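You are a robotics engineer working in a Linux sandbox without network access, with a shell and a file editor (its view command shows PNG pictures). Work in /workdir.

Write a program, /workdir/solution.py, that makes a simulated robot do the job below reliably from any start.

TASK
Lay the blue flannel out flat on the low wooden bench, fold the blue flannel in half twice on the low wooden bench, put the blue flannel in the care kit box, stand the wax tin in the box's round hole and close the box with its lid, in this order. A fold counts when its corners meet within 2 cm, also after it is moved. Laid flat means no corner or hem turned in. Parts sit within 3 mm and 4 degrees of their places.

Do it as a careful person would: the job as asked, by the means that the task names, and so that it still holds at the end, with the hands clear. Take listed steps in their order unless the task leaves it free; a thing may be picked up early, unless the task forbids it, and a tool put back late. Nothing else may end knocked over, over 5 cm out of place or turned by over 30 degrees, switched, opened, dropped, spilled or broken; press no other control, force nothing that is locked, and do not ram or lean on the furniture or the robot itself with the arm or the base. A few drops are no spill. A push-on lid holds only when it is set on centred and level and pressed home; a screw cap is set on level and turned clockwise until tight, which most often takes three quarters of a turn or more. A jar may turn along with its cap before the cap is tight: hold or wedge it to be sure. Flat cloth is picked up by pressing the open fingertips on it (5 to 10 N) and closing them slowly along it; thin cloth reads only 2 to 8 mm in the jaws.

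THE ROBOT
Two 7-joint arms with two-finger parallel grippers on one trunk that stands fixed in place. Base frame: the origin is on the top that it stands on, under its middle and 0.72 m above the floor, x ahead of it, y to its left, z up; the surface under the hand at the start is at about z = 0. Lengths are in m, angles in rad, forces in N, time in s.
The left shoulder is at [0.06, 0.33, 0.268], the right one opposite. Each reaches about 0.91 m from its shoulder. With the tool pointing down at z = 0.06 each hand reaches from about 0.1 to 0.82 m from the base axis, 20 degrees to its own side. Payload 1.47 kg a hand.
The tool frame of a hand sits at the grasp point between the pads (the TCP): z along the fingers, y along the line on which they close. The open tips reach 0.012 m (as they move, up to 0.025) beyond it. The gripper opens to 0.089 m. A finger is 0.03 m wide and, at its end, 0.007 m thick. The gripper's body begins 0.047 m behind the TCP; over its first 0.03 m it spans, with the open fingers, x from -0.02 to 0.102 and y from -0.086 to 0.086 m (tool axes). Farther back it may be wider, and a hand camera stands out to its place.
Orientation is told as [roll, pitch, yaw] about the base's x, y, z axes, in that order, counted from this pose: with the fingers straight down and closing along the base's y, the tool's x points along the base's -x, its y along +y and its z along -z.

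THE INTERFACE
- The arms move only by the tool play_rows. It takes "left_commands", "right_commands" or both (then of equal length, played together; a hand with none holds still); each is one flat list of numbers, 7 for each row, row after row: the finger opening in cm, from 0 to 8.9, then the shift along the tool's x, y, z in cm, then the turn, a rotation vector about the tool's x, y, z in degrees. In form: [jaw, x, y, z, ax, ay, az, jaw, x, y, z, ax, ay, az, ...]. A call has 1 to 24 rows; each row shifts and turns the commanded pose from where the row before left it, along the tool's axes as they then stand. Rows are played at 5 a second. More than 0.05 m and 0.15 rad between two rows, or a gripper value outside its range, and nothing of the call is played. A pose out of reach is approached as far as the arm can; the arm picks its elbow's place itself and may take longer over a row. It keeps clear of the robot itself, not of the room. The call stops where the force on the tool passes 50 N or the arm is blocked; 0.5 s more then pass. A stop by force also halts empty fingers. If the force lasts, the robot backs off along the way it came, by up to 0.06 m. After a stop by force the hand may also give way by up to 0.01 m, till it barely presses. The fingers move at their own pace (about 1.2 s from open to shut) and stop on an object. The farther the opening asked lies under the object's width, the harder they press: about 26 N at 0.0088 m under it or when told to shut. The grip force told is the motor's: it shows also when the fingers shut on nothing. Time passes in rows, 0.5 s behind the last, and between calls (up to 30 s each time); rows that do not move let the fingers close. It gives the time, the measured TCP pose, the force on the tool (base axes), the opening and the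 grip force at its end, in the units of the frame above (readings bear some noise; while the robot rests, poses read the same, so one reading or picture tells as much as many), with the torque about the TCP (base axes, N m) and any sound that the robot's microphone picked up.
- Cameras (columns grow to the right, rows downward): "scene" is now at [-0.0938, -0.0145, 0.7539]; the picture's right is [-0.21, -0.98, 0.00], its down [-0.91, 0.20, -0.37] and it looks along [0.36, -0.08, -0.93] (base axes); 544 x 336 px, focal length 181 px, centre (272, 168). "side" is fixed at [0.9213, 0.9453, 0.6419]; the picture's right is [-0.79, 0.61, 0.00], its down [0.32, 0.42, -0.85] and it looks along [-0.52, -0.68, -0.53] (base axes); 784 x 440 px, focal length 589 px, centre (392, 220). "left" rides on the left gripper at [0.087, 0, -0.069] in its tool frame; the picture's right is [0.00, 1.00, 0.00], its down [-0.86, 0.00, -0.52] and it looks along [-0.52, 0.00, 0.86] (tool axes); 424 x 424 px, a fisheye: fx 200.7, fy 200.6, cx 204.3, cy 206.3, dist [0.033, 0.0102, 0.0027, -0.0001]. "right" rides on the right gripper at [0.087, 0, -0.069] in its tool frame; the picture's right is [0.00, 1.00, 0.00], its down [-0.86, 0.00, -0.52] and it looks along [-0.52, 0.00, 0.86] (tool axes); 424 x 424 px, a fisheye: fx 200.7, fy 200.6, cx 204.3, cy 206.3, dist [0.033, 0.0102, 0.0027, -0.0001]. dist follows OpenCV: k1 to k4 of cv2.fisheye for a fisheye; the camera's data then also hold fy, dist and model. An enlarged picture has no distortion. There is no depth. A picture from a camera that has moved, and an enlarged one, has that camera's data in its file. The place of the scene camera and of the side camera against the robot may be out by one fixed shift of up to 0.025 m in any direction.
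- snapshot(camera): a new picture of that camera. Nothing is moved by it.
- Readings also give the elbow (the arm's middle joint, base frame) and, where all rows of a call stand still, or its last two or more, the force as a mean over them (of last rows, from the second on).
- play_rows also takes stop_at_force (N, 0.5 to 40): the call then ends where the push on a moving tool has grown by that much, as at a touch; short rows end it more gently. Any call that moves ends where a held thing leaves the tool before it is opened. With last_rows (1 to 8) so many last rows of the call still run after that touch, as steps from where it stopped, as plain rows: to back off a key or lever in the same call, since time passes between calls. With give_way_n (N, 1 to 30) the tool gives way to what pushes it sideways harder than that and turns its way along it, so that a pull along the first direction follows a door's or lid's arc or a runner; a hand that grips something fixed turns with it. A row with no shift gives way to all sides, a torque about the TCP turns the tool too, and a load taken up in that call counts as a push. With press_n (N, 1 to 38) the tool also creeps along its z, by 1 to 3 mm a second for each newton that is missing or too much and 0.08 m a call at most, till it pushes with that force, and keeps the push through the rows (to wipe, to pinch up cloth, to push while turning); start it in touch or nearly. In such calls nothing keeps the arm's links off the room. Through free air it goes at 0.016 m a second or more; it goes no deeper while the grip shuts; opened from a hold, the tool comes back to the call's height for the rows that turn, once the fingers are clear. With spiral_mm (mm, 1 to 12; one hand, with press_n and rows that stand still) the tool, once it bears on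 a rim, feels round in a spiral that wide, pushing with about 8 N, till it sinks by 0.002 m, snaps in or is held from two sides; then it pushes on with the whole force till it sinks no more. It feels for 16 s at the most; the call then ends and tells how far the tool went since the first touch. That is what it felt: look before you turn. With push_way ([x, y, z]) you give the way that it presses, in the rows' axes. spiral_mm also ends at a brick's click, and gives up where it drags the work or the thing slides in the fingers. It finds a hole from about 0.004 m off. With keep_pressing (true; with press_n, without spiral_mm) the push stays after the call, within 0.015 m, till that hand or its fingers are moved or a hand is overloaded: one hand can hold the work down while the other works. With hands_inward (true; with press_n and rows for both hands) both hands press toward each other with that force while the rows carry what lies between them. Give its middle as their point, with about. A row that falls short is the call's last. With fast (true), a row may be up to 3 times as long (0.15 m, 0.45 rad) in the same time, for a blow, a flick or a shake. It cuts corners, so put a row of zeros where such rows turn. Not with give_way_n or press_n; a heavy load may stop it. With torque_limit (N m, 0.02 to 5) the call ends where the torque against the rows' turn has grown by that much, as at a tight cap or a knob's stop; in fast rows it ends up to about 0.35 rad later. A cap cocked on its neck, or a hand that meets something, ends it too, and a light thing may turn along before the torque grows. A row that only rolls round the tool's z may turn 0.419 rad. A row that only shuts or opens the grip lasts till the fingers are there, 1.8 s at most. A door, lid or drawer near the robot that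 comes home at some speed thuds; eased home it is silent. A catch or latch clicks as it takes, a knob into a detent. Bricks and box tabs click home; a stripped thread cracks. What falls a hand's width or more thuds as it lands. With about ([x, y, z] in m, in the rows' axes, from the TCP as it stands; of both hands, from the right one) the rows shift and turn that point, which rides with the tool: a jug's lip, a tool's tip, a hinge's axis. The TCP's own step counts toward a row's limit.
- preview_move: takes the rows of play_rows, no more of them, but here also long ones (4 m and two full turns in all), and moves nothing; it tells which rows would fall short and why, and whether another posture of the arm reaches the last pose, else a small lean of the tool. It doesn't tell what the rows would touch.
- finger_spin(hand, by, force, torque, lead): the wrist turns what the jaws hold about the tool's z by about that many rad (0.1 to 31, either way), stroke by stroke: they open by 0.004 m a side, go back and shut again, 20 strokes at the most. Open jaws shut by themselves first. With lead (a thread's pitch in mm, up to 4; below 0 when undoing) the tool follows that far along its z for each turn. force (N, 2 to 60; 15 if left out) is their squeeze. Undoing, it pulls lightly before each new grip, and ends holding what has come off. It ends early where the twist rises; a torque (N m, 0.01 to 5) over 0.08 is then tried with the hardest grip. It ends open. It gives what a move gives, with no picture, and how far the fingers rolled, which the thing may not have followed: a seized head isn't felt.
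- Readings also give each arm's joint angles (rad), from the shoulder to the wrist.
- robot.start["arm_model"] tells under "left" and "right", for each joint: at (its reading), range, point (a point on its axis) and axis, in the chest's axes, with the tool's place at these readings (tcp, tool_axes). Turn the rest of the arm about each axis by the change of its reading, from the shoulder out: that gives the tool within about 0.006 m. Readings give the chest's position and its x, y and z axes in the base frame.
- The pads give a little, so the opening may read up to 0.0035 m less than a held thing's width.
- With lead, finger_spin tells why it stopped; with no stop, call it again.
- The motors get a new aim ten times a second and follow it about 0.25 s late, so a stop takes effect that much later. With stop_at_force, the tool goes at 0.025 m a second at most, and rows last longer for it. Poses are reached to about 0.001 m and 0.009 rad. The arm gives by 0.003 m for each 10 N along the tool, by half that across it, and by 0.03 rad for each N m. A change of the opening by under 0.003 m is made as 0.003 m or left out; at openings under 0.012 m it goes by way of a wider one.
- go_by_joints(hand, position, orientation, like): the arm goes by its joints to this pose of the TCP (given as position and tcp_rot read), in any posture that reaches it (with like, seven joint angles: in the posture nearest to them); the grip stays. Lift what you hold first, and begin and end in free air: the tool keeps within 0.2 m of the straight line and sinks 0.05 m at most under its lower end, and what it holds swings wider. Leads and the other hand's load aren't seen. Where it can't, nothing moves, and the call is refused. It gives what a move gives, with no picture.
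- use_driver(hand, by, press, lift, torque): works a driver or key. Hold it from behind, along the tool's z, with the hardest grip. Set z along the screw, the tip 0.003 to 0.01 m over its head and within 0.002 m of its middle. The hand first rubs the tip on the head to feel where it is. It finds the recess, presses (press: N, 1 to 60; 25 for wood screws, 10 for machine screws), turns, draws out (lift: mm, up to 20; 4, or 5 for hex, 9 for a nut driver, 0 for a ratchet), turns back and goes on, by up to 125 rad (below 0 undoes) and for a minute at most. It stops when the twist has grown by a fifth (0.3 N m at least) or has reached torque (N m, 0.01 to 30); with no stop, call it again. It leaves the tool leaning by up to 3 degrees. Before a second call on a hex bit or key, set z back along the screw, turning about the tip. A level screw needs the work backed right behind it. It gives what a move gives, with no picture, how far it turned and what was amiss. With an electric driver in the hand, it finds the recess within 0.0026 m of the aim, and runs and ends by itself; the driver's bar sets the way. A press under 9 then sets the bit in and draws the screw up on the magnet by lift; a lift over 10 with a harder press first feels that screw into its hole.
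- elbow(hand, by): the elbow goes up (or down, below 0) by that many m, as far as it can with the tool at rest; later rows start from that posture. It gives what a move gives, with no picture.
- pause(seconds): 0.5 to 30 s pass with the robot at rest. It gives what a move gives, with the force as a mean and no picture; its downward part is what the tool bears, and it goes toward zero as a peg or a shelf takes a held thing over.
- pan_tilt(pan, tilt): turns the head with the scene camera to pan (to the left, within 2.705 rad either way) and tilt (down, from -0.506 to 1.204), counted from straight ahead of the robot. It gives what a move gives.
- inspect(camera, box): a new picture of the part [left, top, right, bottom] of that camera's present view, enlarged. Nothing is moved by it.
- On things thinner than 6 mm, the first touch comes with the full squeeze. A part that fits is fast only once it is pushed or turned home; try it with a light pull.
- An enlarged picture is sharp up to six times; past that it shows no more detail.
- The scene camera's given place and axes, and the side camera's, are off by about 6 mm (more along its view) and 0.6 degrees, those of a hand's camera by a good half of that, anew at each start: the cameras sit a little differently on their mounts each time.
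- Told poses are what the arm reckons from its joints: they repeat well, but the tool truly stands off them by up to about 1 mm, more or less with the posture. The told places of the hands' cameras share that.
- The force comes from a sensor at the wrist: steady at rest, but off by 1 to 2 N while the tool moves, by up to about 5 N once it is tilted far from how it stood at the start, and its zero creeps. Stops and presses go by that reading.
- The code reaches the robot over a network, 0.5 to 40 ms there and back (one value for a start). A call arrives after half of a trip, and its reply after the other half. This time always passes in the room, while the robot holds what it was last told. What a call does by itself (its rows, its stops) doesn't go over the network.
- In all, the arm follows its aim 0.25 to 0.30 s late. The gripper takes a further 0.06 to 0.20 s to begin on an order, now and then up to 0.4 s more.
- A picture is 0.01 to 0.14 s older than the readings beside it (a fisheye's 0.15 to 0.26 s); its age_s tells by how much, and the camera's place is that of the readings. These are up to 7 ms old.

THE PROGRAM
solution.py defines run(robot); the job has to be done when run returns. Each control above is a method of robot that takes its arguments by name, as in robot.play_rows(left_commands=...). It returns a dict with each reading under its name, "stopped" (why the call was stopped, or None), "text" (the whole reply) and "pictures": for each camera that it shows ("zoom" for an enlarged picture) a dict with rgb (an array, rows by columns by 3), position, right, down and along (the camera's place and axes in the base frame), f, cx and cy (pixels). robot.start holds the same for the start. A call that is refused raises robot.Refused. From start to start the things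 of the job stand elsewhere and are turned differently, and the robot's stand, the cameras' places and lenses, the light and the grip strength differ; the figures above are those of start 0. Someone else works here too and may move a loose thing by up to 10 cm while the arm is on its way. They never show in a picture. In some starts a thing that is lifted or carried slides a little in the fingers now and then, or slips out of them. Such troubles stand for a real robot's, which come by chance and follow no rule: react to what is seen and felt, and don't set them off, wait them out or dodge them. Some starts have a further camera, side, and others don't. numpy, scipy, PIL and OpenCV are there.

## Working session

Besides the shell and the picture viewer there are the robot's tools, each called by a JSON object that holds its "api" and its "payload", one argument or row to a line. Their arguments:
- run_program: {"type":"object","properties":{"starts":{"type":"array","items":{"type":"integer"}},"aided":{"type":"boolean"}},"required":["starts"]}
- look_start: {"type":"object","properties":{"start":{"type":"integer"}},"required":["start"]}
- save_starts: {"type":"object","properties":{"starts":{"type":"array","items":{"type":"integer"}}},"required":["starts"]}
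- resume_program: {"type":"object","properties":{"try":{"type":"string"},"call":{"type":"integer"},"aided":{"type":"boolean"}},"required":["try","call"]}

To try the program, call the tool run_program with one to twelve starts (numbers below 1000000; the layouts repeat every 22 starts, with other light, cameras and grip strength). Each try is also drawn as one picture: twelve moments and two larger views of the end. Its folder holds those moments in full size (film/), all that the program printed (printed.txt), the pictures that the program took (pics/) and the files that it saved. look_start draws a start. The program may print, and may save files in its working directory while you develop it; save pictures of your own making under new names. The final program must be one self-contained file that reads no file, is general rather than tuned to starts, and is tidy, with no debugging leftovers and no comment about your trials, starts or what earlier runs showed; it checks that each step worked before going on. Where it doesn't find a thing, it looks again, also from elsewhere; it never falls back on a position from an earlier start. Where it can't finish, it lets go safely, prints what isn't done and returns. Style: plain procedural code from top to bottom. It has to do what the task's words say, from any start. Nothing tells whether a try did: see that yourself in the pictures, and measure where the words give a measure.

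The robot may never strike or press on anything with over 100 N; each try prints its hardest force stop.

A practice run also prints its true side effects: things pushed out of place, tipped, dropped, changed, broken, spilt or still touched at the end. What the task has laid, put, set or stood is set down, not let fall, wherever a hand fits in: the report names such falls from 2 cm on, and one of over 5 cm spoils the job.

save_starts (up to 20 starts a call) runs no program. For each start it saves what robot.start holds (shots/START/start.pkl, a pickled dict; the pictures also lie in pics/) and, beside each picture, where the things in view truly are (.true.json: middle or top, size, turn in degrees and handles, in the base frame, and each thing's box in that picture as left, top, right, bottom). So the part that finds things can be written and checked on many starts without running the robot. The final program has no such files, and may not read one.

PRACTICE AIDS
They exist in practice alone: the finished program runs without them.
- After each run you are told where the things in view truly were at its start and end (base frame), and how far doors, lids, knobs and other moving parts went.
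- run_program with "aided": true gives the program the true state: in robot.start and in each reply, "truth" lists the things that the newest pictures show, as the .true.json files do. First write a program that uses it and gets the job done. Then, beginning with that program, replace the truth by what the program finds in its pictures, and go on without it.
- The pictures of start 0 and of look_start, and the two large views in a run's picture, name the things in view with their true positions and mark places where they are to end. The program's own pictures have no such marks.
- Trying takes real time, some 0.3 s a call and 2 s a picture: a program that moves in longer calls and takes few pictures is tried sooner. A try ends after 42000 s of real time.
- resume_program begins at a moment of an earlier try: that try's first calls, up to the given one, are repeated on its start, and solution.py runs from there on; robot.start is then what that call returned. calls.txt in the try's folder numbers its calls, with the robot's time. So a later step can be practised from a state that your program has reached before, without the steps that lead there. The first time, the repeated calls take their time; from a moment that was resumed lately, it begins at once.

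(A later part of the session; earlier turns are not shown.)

```bash
cd /workdir && ls && wc -l src/*.py && cat src/clothact.py
```

```text
build.py
cfeat.py
cfit.py
corners028.pkl
cornerset.py
cpair.py
cs.py
curl.py
cview.py
dev.py
ed.py
flatf.py
folderr.py
foldf.py
geo.py
gripv.py
heapv.py
inhand.py
lab.sh
lay.py
lidh.py
m.py
mock.py
ov.py
pairf.py
pics
raw.py
runs
seq.py
shots
solution.py
src
src_027
src_028
st.sh
start0
t_fold.py
tinf.py
tipf.py
tipg.py
tools_ov.py
tops.py
v
    90 src/base.py
   470 src/clothact.py
   189 src/clothvis.py
    98 src/devlog.py
    45 src/e1.py
    30 src/e2.py
   108 src/e3.py
    20 src/e4.py
   155 src/e5.py
    92 src/e6.py
    26 src/e7.py
   130 src/find.py
    24 src/head.py
    28 src/l1.py
    44 src/l2.py
    34 src/l3.py
   307 src/motion.py
   144 src/plan.py
   213 src/rigid.py
   163 src/rigidact.py
   125 src/vis.py
  2535 total

# ---------------------------------------------------------------- gripping the flannel

def come_down(grips):
    """From above onto the flannel, ready to stop at anything hard."""
    must(move({hand: changed(grip, z=0.05) for hand, grip in grips.items()}, jaw_step=0.02))
    if move(grips, step=0.01, stop_at_force=12):
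        must(move(grips, step=0.005, stop_at_force=12))


def squeeze(tracks, press):
    """Presses the open fingertips on the cloth and shuts them along it."""
    come_down({hand: track[0] for hand, track in tracks.items()})
    play({hand: track[:1] * 2 + track for hand, track in tracks.items()}, press_n=press)
    for _ in range(2):
        if min(ROBOT[hand + "_grasp_force"] for hand in tracks) < 15:
            call("pause", seconds=0.6)
    note_bite(tracks)


def pinch(grips):
    squeeze({hand: list(np.linspace(grip, changed(grip, jaw=0), 5)) for hand, grip in grips.items()}, 7)


def with_opening(p, jaw):
    """The pose with another opening and the fingertips as high as before: wide open, the fingers reach less far."""
    return np.r_[p[:3] + tool_axes(p)[:, 2] * np.interp(jaw, (0.04, 0.06, 0.075, OPEN), (0, 0.004, 0.008, 0.013)), p[3:6], jaw]


def levelled(grips):
    """Presses the open fingertips on the cloth; returns the grips rolled so that both fingers of each hand bear alike."""
    free = {hand: np.array(ROBOT[hand + "_torque"]) for hand in grips}
    for _ in range(2):
        play({hand: [with_opening(grip, grip[6])] * 4 for hand, grip in grips.items()}, press_n=7)
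        twist = {hand: (ROBOT[hand + "_torque"] - free[hand])[:2] @ heading(grip[3]) for hand, grip in grips.items()}
        STAT.append("tq%.2f/%.2f" % tuple(twist.values()))
        grips = {hand: tipped(grip, -left_of(heading(grip[3])), V["level"] * twist[hand]) for hand, grip in grips.items()}
    return grips


def gather(grips, hem_hand):
    """Pushes both layers up into a ridge between the fingertips, the crease's end first, and then takes that ridge by its top."""
    come_down({hand: with_opening(grip, grip[6]) for hand, grip in grips.items()})
    tracks = {}
    for hand, grip in levelled(grips).items():
        jaws = list(np.linspace(grip[6], 0.028, 7))
        jaws = jaws[:1] * 3 + jaws + jaws[-1:] if hand == hem_hand else jaws[:1] + jaws + jaws[-1:] * 3
        tracks[hand] = [with_opening(grip, jaw) for jaw in jaws]
    play(tracks, press_n=7)
    note_gather(grips)
    if V["clamp"]:
        play({hand: [changed(track[-1], jaw=jaw) for jaw in (0.02, 0.012, 0, 0, 0)] for hand, track in tracks.items()}, press_n=V["clamp"])
    else:
        for jaw in (0.028, 0.028, 0):
            move({hand: changed(grip, z=0.016, jaw=jaw) for hand, grip in grips.items()}, rest=2 * (jaw == 0))
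    note_bite(tracks)
    for hand, grip in grips.items():
        if width(hand) > 0.006:
            for jaw in (0.02, 0.02, 0):
                move({hand: changed(grip, z=0.019, jaw=jaw)}, rest=2 * (jaw == 0))
            note_bite([hand])


def scoop(hand, grip, inward):
    """One finger holds the layers down while the other pushes their edge up against it."""
    jaws = list(np.arange(grip[6], 0.0125, -0.005)) + [0.0, 0.0]
    shut = [0.0] + [grip[6] - max(jaw, 0.007) for jaw in jaws[:-1]]
    squeeze({hand: [changed(grip, xy=grip[:2] + inward * by / 2, jaw=jaw) for jaw, by in zip(jaws, shut)]}, 8)


def let_go(hands, opening=0.04):
    """Opens the fingers while they press lightly, which flattens what they held, and draws the hands up."""
    play({hand: [measured(hand)] * 3 + list(np.linspace(measured(hand), changed(measured(hand), jaw=opening), 4)[1:]) for hand in hands}, press_n=3)
    must(move({hand: [changed(measured(hand), z=0.035), leaned(hand, changed(measured(hand), z=0.1, toward=(0, 0)))] for hand in hands}, step=[0.015, 0.04]))


def free_hands():
    """Sets down whatever the hands hold, opens them and raises them."""
    for hand in HANDS:
        if holds(hand):
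            move({hand: changed(measured(hand), z=0.007)}, step=0.02, stop_at_force=5)
    for hand in HANDS:
        p = changed(measured(hand), jaw=max(JAW[hand], width(hand) + 0.02))
        if p[2] < 0.09:
            move({hand: p}, rest=2)
            move({hand: leaned(hand, changed(p, z=0.12, toward=(0, 0)))}, step=0.02, stop_at_force=20)


# ---------------------------------------------------------------- laying the flannel flat
# A corner has its point, its two hems, and a side: which of them leads to the corner that the other hand takes.

def carried(p, pivot, to, turn):
    """A pose after the flannel has been turned about the pivot and brought with it to another place."""
    return np.r_[to + spun(p[:2] - pivot, turn), p[2], p[3] + turn, spun(p[4:6], turn), p[6]]


def carried_corner(corner, to):
    """A gripped corner as it lies when the hand has gone on to another pose."""
    grip, turn = corner["grip"], to[3] - corner["grip"][3]
    return dict(corner, grip=to, point=to[:2] + spun(corner["point"] - grip[:2], turn), hems=spun(corner["hems"], turn))


def with_grip(corner, misses):
    """The corner with a grip across a hem: the outer finger on that hem where the other hem leaves room for the inner one.
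    After a miss it is the other hem, after more the bite is wider."""
    side, wider = corner["side"] ^ misses % 2, 0.01 * min(misses // 2, 2)
    hem, inset = corner["hems"][side], V["inset"] if corner["runs"][1 - side] >= 45 else 0.012
    return dict(corner, grip=pose(corner["point"] + 0.013 * hem + (inset + wider / 2) * left_of(hem) * (1 - 2 * side), 0.007, angle_of(hem), 0.04 + wider))


def dragged(hand, corner, anchor):
    """The hand's pose when it has dragged a gripped corner away from the anchor."""
    end = drag_end(hand, anchor, corner["grip"][:2])
    return pose(end, 0.02, corner["grip"][3] + wrap(angle_of(anchor - end) - angle_of(corner["hems"].sum(0))), 0)


def spread_plan(corners, first, held):
    """The paths of both hands till the flannel lies at the work place, or None. The first hand brings its corner to held
    before the other takes its own."""
    trailing = 1 - 2 * corners["right"]["side"]
    centre, along = work_place(trailing)
    back = trailing * left_of(along)
    line = centre - back * (SIDE / 2 - 0.012)
    taken = {**corners, first: carried_corner(corners[first], held)}
    across = unit(taken["left"]["grip"][:2] - taken["right"]["grip"][:2])
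    paths = {}
    for hand, sign in zip(HANDS, (1, -1)):
        grip, hem = taken[hand]["grip"], taken[hand]["hems"][taken[hand]["side"]]
        yaw = grip[3] + wrap(angle_of(-sign * across) - angle_of(hem)) + wrap(angle_of(along) - angle_of(across))
        taking = [corners[hand]["grip"], held, held] if hand == first else [changed(grip, z=0.7), changed(grip, z=0.7), grip]
        paths[hand] = taking + [changed(grip, xy=grip[:2] - 0.008 * sign * across, z=0.12, jaw=0),
                                pose(line + 0.36 * back + 0.115 * sign * along, 0.275, yaw, 0), pose(line + 0.135 * sign * along, 0.01, yaw, 0)]
    paths = best_turns(paths)
    return paths and {"paths": paths, "centre": centre, "along": along, "back": back, "line": line}


def take_corner(hand, grip):
    """Tells whether the fingers got a sound bite."""
    travel({hand: changed(grip, z=0.1)})
    pinch({hand: grip})
    if 0.0018 < width(hand) < 0.012:
        return True
    let_go([hand], grip[6])
    return False


def first_corner(view, misses):
    """Chooses two neighbouring corners. Returns the hand that takes the surer one, the corners, the plan, and whether the
    second has to be looked for again once the first has been pulled."""
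    found, outline = corners_around("left", view["outline"])
    lid_gaps = point_gaps(outline, footprint("lid"))
    under_lid = lid_gaps.min() < 0.012
    for doubt, a, b in neighbours(found, outline)[:8]:
        for corners in sorted(({"left": a, "right": b}, {"left": b, "right": a}), key=lambda c: -pair_room(c["left"]["point"], c["right"]["point"])):
            corners = {hand: with_grip(corner, misses) for hand, corner in corners.items()}
            room = {hand: min(finger_room(corner["grip"]) - 0.002, reach_room(hand, corner["point"]) + 0.05) for hand, corner in corners.items()}
            first = min(HANDS, key=lambda hand: corners[hand]["doubt"] + 100 * (room[hand] < 0) + 2 * (hand == "right")
                        + 8 * (under_lid and np.linalg.norm(corners[hand]["point"] - outline[lid_gaps.argmin()]) < 0.12))
            if room[first] < 0 or corners[first]["doubt"] > 4.5:
                continue
            grip, away = corners[first]["grip"], corners[first]["grip"][:2] - corners[other(first)]["grip"][:2]
            if not under_lid and room[other(first)] > 0 and doubt < 6.5 and pair_room(corners["left"]["point"], corners["right"]["point"]) > -0.06:
                for pull in np.maximum(np.array([0.14, 0.18, 0.21, 0.24]) - np.linalg.norm(away), 0):
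                    held = changed(grip, xy=grip[:2] + unit(away) * pull, z=0.012, jaw=0)
                    plan = finger_room(held) > 0 and spread_plan(corners, first, held)
                    if plan:
                        note_pair(corners, first, held)
                        return first, corners, plan, pull > 0.045
            tail = lid_gaps.argmin() if under_lid else np.linalg.norm(outline - grip[:2], axis=1).argmax()
            held = dragged(first, corners[first], outline[tail])
            moved = carried_corner(corners[first], held)
            hem = unit(moved["hems"].sum(0) + moved["hems"][moved["side"]])
            corners[other(first)] = with_grip({"point": moved["point"] + 0.28 * hem, "hems": np.array([-hem, -hem]), "runs": (0, 0), "side": 1 - moved["side"]}, 0)
            plan = spread_plan(corners, first, held)
            log("pair", doubt, first, corners, held, bool(plan))
            if plan:
                note_pair(corners, first, held)
                return first, corners, plan, True
    raise Trouble("no corner can be taken")


def second_corner(first, corner, near, misses):
    """Looks with the free hand for the neighbour of the corner that the first hand holds."""
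    hand, choices = other(first), []
    for found, side in product(corners_around(hand, rectangle(near, 0, (0.21, 0.21)))[0], (0, 1)):
        chord = corner["point"] - found["point"]
        misfit = max(np.linalg.norm(chord) - 0.305, 0) * 200 + max(0.23 - np.linalg.norm(chord), 0) * 20 + 2.5 * (1 - found["hems"][side] @ unit(chord))
        choices.append((found["doubt"] + misfit + 10 * min(np.linalg.norm(found["point"] - near), 0.1) + (side == corner["side"]), dict(found, side=side)))
    for doubt, found in sorted(choices, key=lambda choice: choice[0]):
        if doubt < 8 and np.linalg.norm(corner["point"] - found["point"]) > 0.12:
            corners = {first: dict(corner, side=1 - found["side"]), hand: with_grip(found, misses)}
            plan = finger_room(corners[hand]["grip"]) > 0.002 and reach_room(hand, found["point"]) > -0.05 and spread_plan(corners, first, corner["grip"])
            log("second", doubt, corners[hand], bool(plan))
            if plan:
                note_pair(corners, first, corner["grip"])
                return corners, plan
    raise Trouble("no second corner can be taken")


def trail(hand, end):
    """Lays what hangs from one hand out in a line, from above the anchor to the end."""
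    must(move({hand: [leaned(hand, changed(end, xy=hanging_anchor(hand), z=0.3)), end]}, step=0.035))
    AT["flannel"] = (hanging_anchor(hand) + end[:2]) / 2


def hanging_anchor(hand):
    return work_place(-1)[0] + np.array([0.04, -0.17] if hand == "left" else [0.0, 0.19])


def pull_taut(plan):
    """Moves the raised hands apart till the hem between them pulls; returns half their distance."""
    tops, along = {hand: path[4] for hand, path in plan["paths"].items()}, plan["along"]
    middle, pulls = (tops["left"][:2] + tops["right"][:2]) / 2, []
    for half in (0.11, 0.119, 0.125, 0.129, 0.132, 0.135, 0.1375, 0.14, 0.1425):
        must(move({hand: leaned(hand, changed(tops[hand], xy=middle + sign * along * half)) for hand, sign in zip(HANDS, (1, -1))}))
        pulls.append((np.array(ROBOT["right_wrist_force"]) - ROBOT["left_wrist_force"])[:2] @ along / 2)
        if pulls[-1] > min(pulls[0], 0.3) + 0.6:
            break
    log("span", 2 * half, np.round(pulls, 2))
    STAT.append("span%.0f" % (2000 * half))
    return half - 0.002 * (pulls[-1] > 2)


def lay_out(plan):
    """Lifts the flannel by the two corners held and lays it down, its lower hem grazing the bench so that it trails."""
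    paths, along, back = plan["paths"], plan["along"], plan["back"]
    must(move({hand: path[3] for hand, path in paths.items()}, step=0.025))
    if not all(map(holds, HANDS)):
        raise Trouble("a corner slipped out of the fingers")
    half = pull_taut(plan)
    spy("taut", np.r_[plan["line"] + 0.3 * back, 0.15], 0.32)
    must(move({hand: [leaned(hand, changed(paths[hand][5], xy=plan["line"] + back * behind + sign * along * half, z=z))
                      for behind, z in ((0.22, 0.237), (0.03, 0.022), (0, 0.007))] for hand, sign in zip(HANDS, (1, -1))}, step=0.03))
    let_go(HANDS)
    AT["flannel"] = plan["centre"]


def spread(view, misses):
    """Takes the flannel by two neighbouring corners and lays it out. Where one slips, the other is kept."""
    first, corners, plan, look_again = first_corner(view, misses)
    path = plan["paths"][first]
    corner, near, misses = dict(corners[first], grip=path[0]), corners[other(first)]["point"], 0
    if not take_corner(first, path[0]):
        return False
    must(move({first: [changed(p, z=0.012 + 0.018 * look_again, jaw=0) for p in path[:2]] + [path[1]]}, step=0.025))
    for _ in range(4):
        if look_again:
            corners, plan = second_corner(first, carried_corner(corner, measured(first)), near, misses)
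        hand, look_again, corner = other(first), True, dict(corner, side=corners[first]["side"])
        corners = {first: corner, hand: dict(corners[hand], grip=plan["paths"][hand][2])}
        near = corners[hand]["point"]
        if not take_corner(hand, corners[hand]["grip"]):
            misses += 1
            continue
        try:
            lay_out(plan)
            return True
        except Trouble:
            STAT.append("slip")
            if holds("left") == holds("right"):
                raise
        first = "left" if holds("left") else "right"
        corner = corners[first]
        move({other(first): leaned(other(first), changed(measured(other(first)), z=max(measured(other(first))[2], 0.12), jaw=0.04))})
        travel({})
        end = dragged(first, carried_corner(corner, measured(first)), hanging_anchor(first))
        end[3] = within_turn(first, end[:2], end[3])
        trail(first, end)
        near = end[:2] + 0.26 * unit(hanging_anchor(first) - end[:2])
    raise Trouble("the flannel would not spread")


def shake_out(view):
    """Lifts the flannel by its top layer near a corner, so that its folds fall open, and lays it down in a line."""
    spots = view["points"][cv2.distanceTransform(view["mask"], cv2.DIST_L2, 3) > 18][::7, :2]
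    gaps = np.array([point_gaps(spots, thing) for thing in things()])
    gaps[0] = np.abs(gaps[0] + WALL / 2)
    room = np.minimum(gaps.min(0) - 0.035, 0.75 - np.linalg.norm(spots - SHOULDER["left"], axis=1))
    spot = spots[(np.linalg.norm(spots - view["centre"], axis=1) + 10 * np.minimum(room, 0)).argmax()]
    grip = best_turn("left", leaned("left", pose(spot, 0.01, angle_of(spot - view["centre"]), 0.036)))
    travel({"left": changed(grip, z=0.1)})
    pinch({"left": grip})
    if not holds("left"):
        raise Trouble("the fingers caught nothing")
    must(move({"left": leaned("left", changed(grip, z=0.2, jaw=0))}, step=0.03))
    anchor = hanging_anchor("left")
    end = drag_end("left", anchor, anchor)
    yaw = within_turn("left", end, grip[3])
    must(move({"left": leaned("left", pose((anchor + end) / 2, 0.41, yaw, 0))}, rest=4))
    trail("left", pose(end, 0.008, yaw, 0))
    let_go(["left"])


def stretch_hem(view, done):
    """Strokes the two corners of a hem outward under the shut fingertips: of the shortest hem, or after a first stroke of
    the opposite one. done holds the ways that the stroked hems faced."""
    corners = corners_of(view)
    lengths, outward = side_lengths(corners), [-left_of(unit(corners[(k + 1) % 4] - corners[k])) for k in range(4)]
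    for k in np.argsort(outward @ done[0] if len(done) == 1 else lengths):
        ends = max(corners[[[k, (k + 1) % 4], [(k + 1) % 4, k]]], key=lambda ends: pair_room(*ends))
        paths = {}
        for hand, (end, far) in zip(HANDS, (ends, ends[::-1])):
            along = unit(end - far)
            start, stroke = end - 0.028 * along - V["inside hem"] * outward[k], (0.042 + 0.6 * (SIDE - lengths[k])) * along + V["hem pull"] * outward[k]
            stops = [leaned(hand, pose(start + share * stroke, 0.007, angle_of(outward[k]), 0)) for share in np.linspace(0, 1, 21)]
            free = np.cumprod([finger_room(p) > 0.002 and reach_room(hand, p[:2]) > -0.06 for p in stops]).sum()
            paths[hand] = [stops[0], stops[free - 1]] if free else None
        paths = all(paths.values()) and best_turns(paths)
        if paths:
            STAT.append("hem%.0f" % (1000 * lengths[k]))
            done.append(outward[k])
            travel({hand: leaned(hand, changed(path[0], z=0.08)) for hand, path in paths.items()})
            come_down({hand: path[0] for hand, path in paths.items()})
            play({hand: [path[0]] * 3 + list(np.linspace(path[0], path[1], 8)) for hand, path in paths.items()}, press_n=V["stroke n"])
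            must(move({hand: [changed(measured(hand), z=0.04), leaned(hand, changed(measured(hand), z=0.1, jaw=0.04))] for hand in HANDS}))
            return
    raise Trouble("no hem can be stroked")


# ---------------------------------------------------------------- folding the flannel

def tipped(p, way, angle):
    """The pose with the wrist tipped along way about the fingertips."""
    return pose_of(p[:3], Rot.from_rotvec(np.r_[left_of(way) * angle, 0]).as_matrix() @ tool_axes(p), p[3], p[6])


def leave_crease(hands, way, ahead, rise, opening):
    """Opens the fingers backward and draws the hands away forward, so that the crease lies down."""
    paths = {}
    for hand in hands:
        p = changed(measured(hand), jaw=0.016)
        closing = tool_axes(p)[:, 1]
        p[:3] -= 0.004 * closing * np.sign(closing[:2] @ way)
        away = changed(p, xy=p[:2] + ahead * way, z=p[2] + rise, jaw=opening)
        paths[hand] = [p, away, leaned(hand, changed(away, z=0.1, toward=(0, 0)))]
    must(move({hand: path[0] for hand, path in paths.items()}, rest=2))
    must(move({hand: path[1:] for hand, path in paths.items()}, step=[0.008, 0.03]))


def fold(grips, take, landing, outlook, creases):
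    """Takes the flannel on the line of the fold, lifts it till both halves hang, and lays them down together. landing: the
    poses on the way down, each as how far behind the crease's place, how high and how far tipped. creases: the ways that
    the creases face which the flannel has already."""
    middle, way, turn = landing_place(grips, landing, outlook)
    pivot, crease, paths = (grips["left"][:2] + grips["right"][:2]) / 2, middle + CREASE * way, {}
    share = next((share for share in (1, 0.8, 0.6, 0.4, 0.2) if all(
        within_reach(hand, tipped(carried(grip, pivot, crease + 0.035 * way, turn), way, share * landing[-1][2])) for hand, grip in grips.items())), 0)
    STAT.append("way%.0f turn%.0f tip%.2f" % (np.degrees(angle_of(way)), np.degrees(turn), share * landing[-1][2]))
    for hand, grip in grips.items():
        down = [tipped(changed(carried(grip, pivot, crease - behind * way, turn), z=z, jaw=0), way, share * tip) for behind, z, tip in landing]
        top = changed(grip, z=down[0][2], jaw=0)
        path = np.array([top, carried(top, pivot, (pivot + crease - landing[0][0] * way) / 2, turn / 2)] + down)
        path[:, :2] += V["spread"] * (take is pinch) * np.array([spun(unit(grip[:2] - pivot), by) for by in [0, turn / 2] + [turn] * len(down)])
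        paths[hand] = np.vstack([grip, path])
    paths = best_turns(paths)
    if paths is None:
        raise Trouble("the hands have no room to fold")
    log("fold paths", paths, way_gap(paths["left"], paths["right"]))
    travel({hand: changed(path[0], z=0.1) for hand, path in paths.items()})
    take({hand: path[0] for hand, path in paths.items()})
    spy("fold pinched", np.r_[pivot, 0.02], 0.17)
    if min(map(width, HANDS)) < 0.0015:
        let_go(HANDS, grips["left"][6])
        raise Trouble("the fingers caught too little")
    AT["flannel"], AT["creases"] = middle, [spun(known, turn) for known in creases] + [way]
    must(move({hand: path[1:4] for hand, path in paths.items()}, step=0.025, rest=2))
    note_bite(paths)
    spy("fold top", np.mean([path[3][:3] for path in paths.values()], 0) - [0, 0, 0.08], 0.2)
    must(move({hand: path[4:] for hand, path in paths.items()}, step=0.02))
    spy("fold landed", np.r_[middle, 0.01], 0.18)
    leave_crease(HANDS, way, 0.035, 0.006, 0.036)


def fold_first(view):
    corners = corners_of(view)
    mids = (corners + np.roll(corners, -1, 0)) / 2
    k = max(range(4), key=lambda k: pair_room(mids[k], mids[k - 2]))
    along = unit(mids[k] - mids[k - 2])
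    grips = {hand: pose(mid - sign * 0.012 * along, 0.007, angle_of(along), 0.045) for hand, mid, sign in zip(HANDS, (mids[k], mids[k - 2]), (1, -1))}
    fold(grips, pinch, V["land1"], before_second, [])


def edge_toward(view, out):
    """The middle of the side of the folded flannel that faces about this way, on its very edge, and the side's normal."""
    corners = corners_of(view)
    sides = np.roll(corners, -1, 0) - corners
    k = cross(out, sides / side_lengths(corners)[:, None]).argmax()
    mid, out = corners[k] + sides[k] / 2, -left_of(unit(sides[k]))
    d = view["outline"] - mid
    near = (np.abs(cross(out, d)) < 0.02) & (np.abs(d @ out) < 0.04)
    return mid + out * np.median(d[near] @ out), out


def fold_second(view):
    crease, hem = (edge_toward(view, sign * AT["creases"][0])[0] for sign in (1, -1))
    middle, across = (crease + hem) / 2, unit(hem - crease)
    hem_hand = "left" if second_room(middle, across) > second_room(middle, -across) else "right"
    ends = {hem_hand: hem, other(hem_hand): crease}
    fold(side_by_side(ends, unit(ends["left"] - ends["right"])), lambda grips: gather(grips, hem_hand), V["land2"], before_box, AT["creases"][:1])


def into_box(view):
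    """Takes the folded flannel by its last crease and draws it low over the box's near wall onto the felt."""
    crease, out = edge_toward(view, AT["creases"][1])
    aside = -np.sign(left_of(out) @ AT["creases"][0]) * 0.015
    point, (felt, forward) = crease + aside * left_of(out), way_into_box()
    grip = pose(point - (V["inside"] - 0.01) / 2 * out, 0.01, angle_of(out) + np.pi / 2, V["inside"] + 0.01, 0.07 * out)
    held = changed(grip, xy=point - 0.02 * out, z=0.04, jaw=0, toward=(0, 0))
    yaw = grip[3] + wrap(angle_of(forward) - angle_of(out))
    over = [leaned("left", pose(felt + aside * left_of(forward) + ahead * forward, z, yaw, 0))
            for ahead, z in ((-0.17, 0.035), (-0.135, 0.07), (-0.07, 0.07), (0.01, 0.05), (0.055, 0.016))]
    path = best_turn("left", [grip, held] + over)
    travel({"left": changed(path[0], z=0.1)})
    scoop("left", path[0], -out)
    must(move({"left": path[1]}, step=0.015, rest=2))
    note_bite(["left"])
    spy("scoop lifted", np.r_[point - 0.04 * out, 0.02], 0.12)
    if not holds("left"):
        raise Trouble("the fingers caught nothing")
    AT["flannel"], AT["creases"] = felt, [spun(way, yaw - grip[3]) for way in AT["creases"]]
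    must(move({"left": path[2:]}, step=0.02))
    note_bite(["left"])
    spy("box landed", np.r_[felt, 0.03], 0.16)
    leave_crease(["left"], forward, 0.02, 0.025, 0.026)


def lies_in_box(view):
    return inside(rectangle(way_into_box()[0], AT["box"][2], (0.2, 0.2)), view["outline"]) > -0.003


def pack_flannel():
    """Looks at the flannel and does the next thing that it needs, till it lies in the box, folded twice."""
    folds, expected, failures, spreads, misses, stroked = -1, -1, 0, 0, 0, []
    while ROBOT["clock"] < V["limit"]:
        try:
            view = see_flannel((0.39, 0.39, 0.33, 0.26)[expected + 1])
            shown = folds_shown(view)
            cloth_stat(shown, view)
            if shown is None or shown > expected or (shown == 0 and len(stroked) < 2) or (shown == folds and failures > 2):
                shown = -1
            failures *= shown == folds
            folds, expected = shown, shown + 1
            if folds == 0:
                spreads = 0
                fold_first(view)
            elif folds == 1:
                stroked = []
                fold_second(view)
            elif folds == 2:
                expected = 2
                locate("box")
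                if lies_in_box(view):
                    return
                into_box(view)
            elif view["area"] > 0.8 * SIDE**2 and squarely(view) and len(stroked) < 5 and failures < 2:
                stretch_hem(view, stroked)
            elif spreads > 2 or point_gaps(view["outline"], footprint("box")).min() < -0.02:
                spreads, stroked = 0, []
                STAT.append("shake")
                shake_out(view)
            else:
                spreads, stroked = spreads + (view["area"] < 0.62 * SIDE**2), []
                misses = 0 if spread(view, misses) else misses + 1
                failures = 0
        except Trouble as trouble:
            note_trouble(trouble)
            failures += 1
            free_hands()
            find_things(sweep(0))
    raise Trouble("the flannel would not lie as it should")
```

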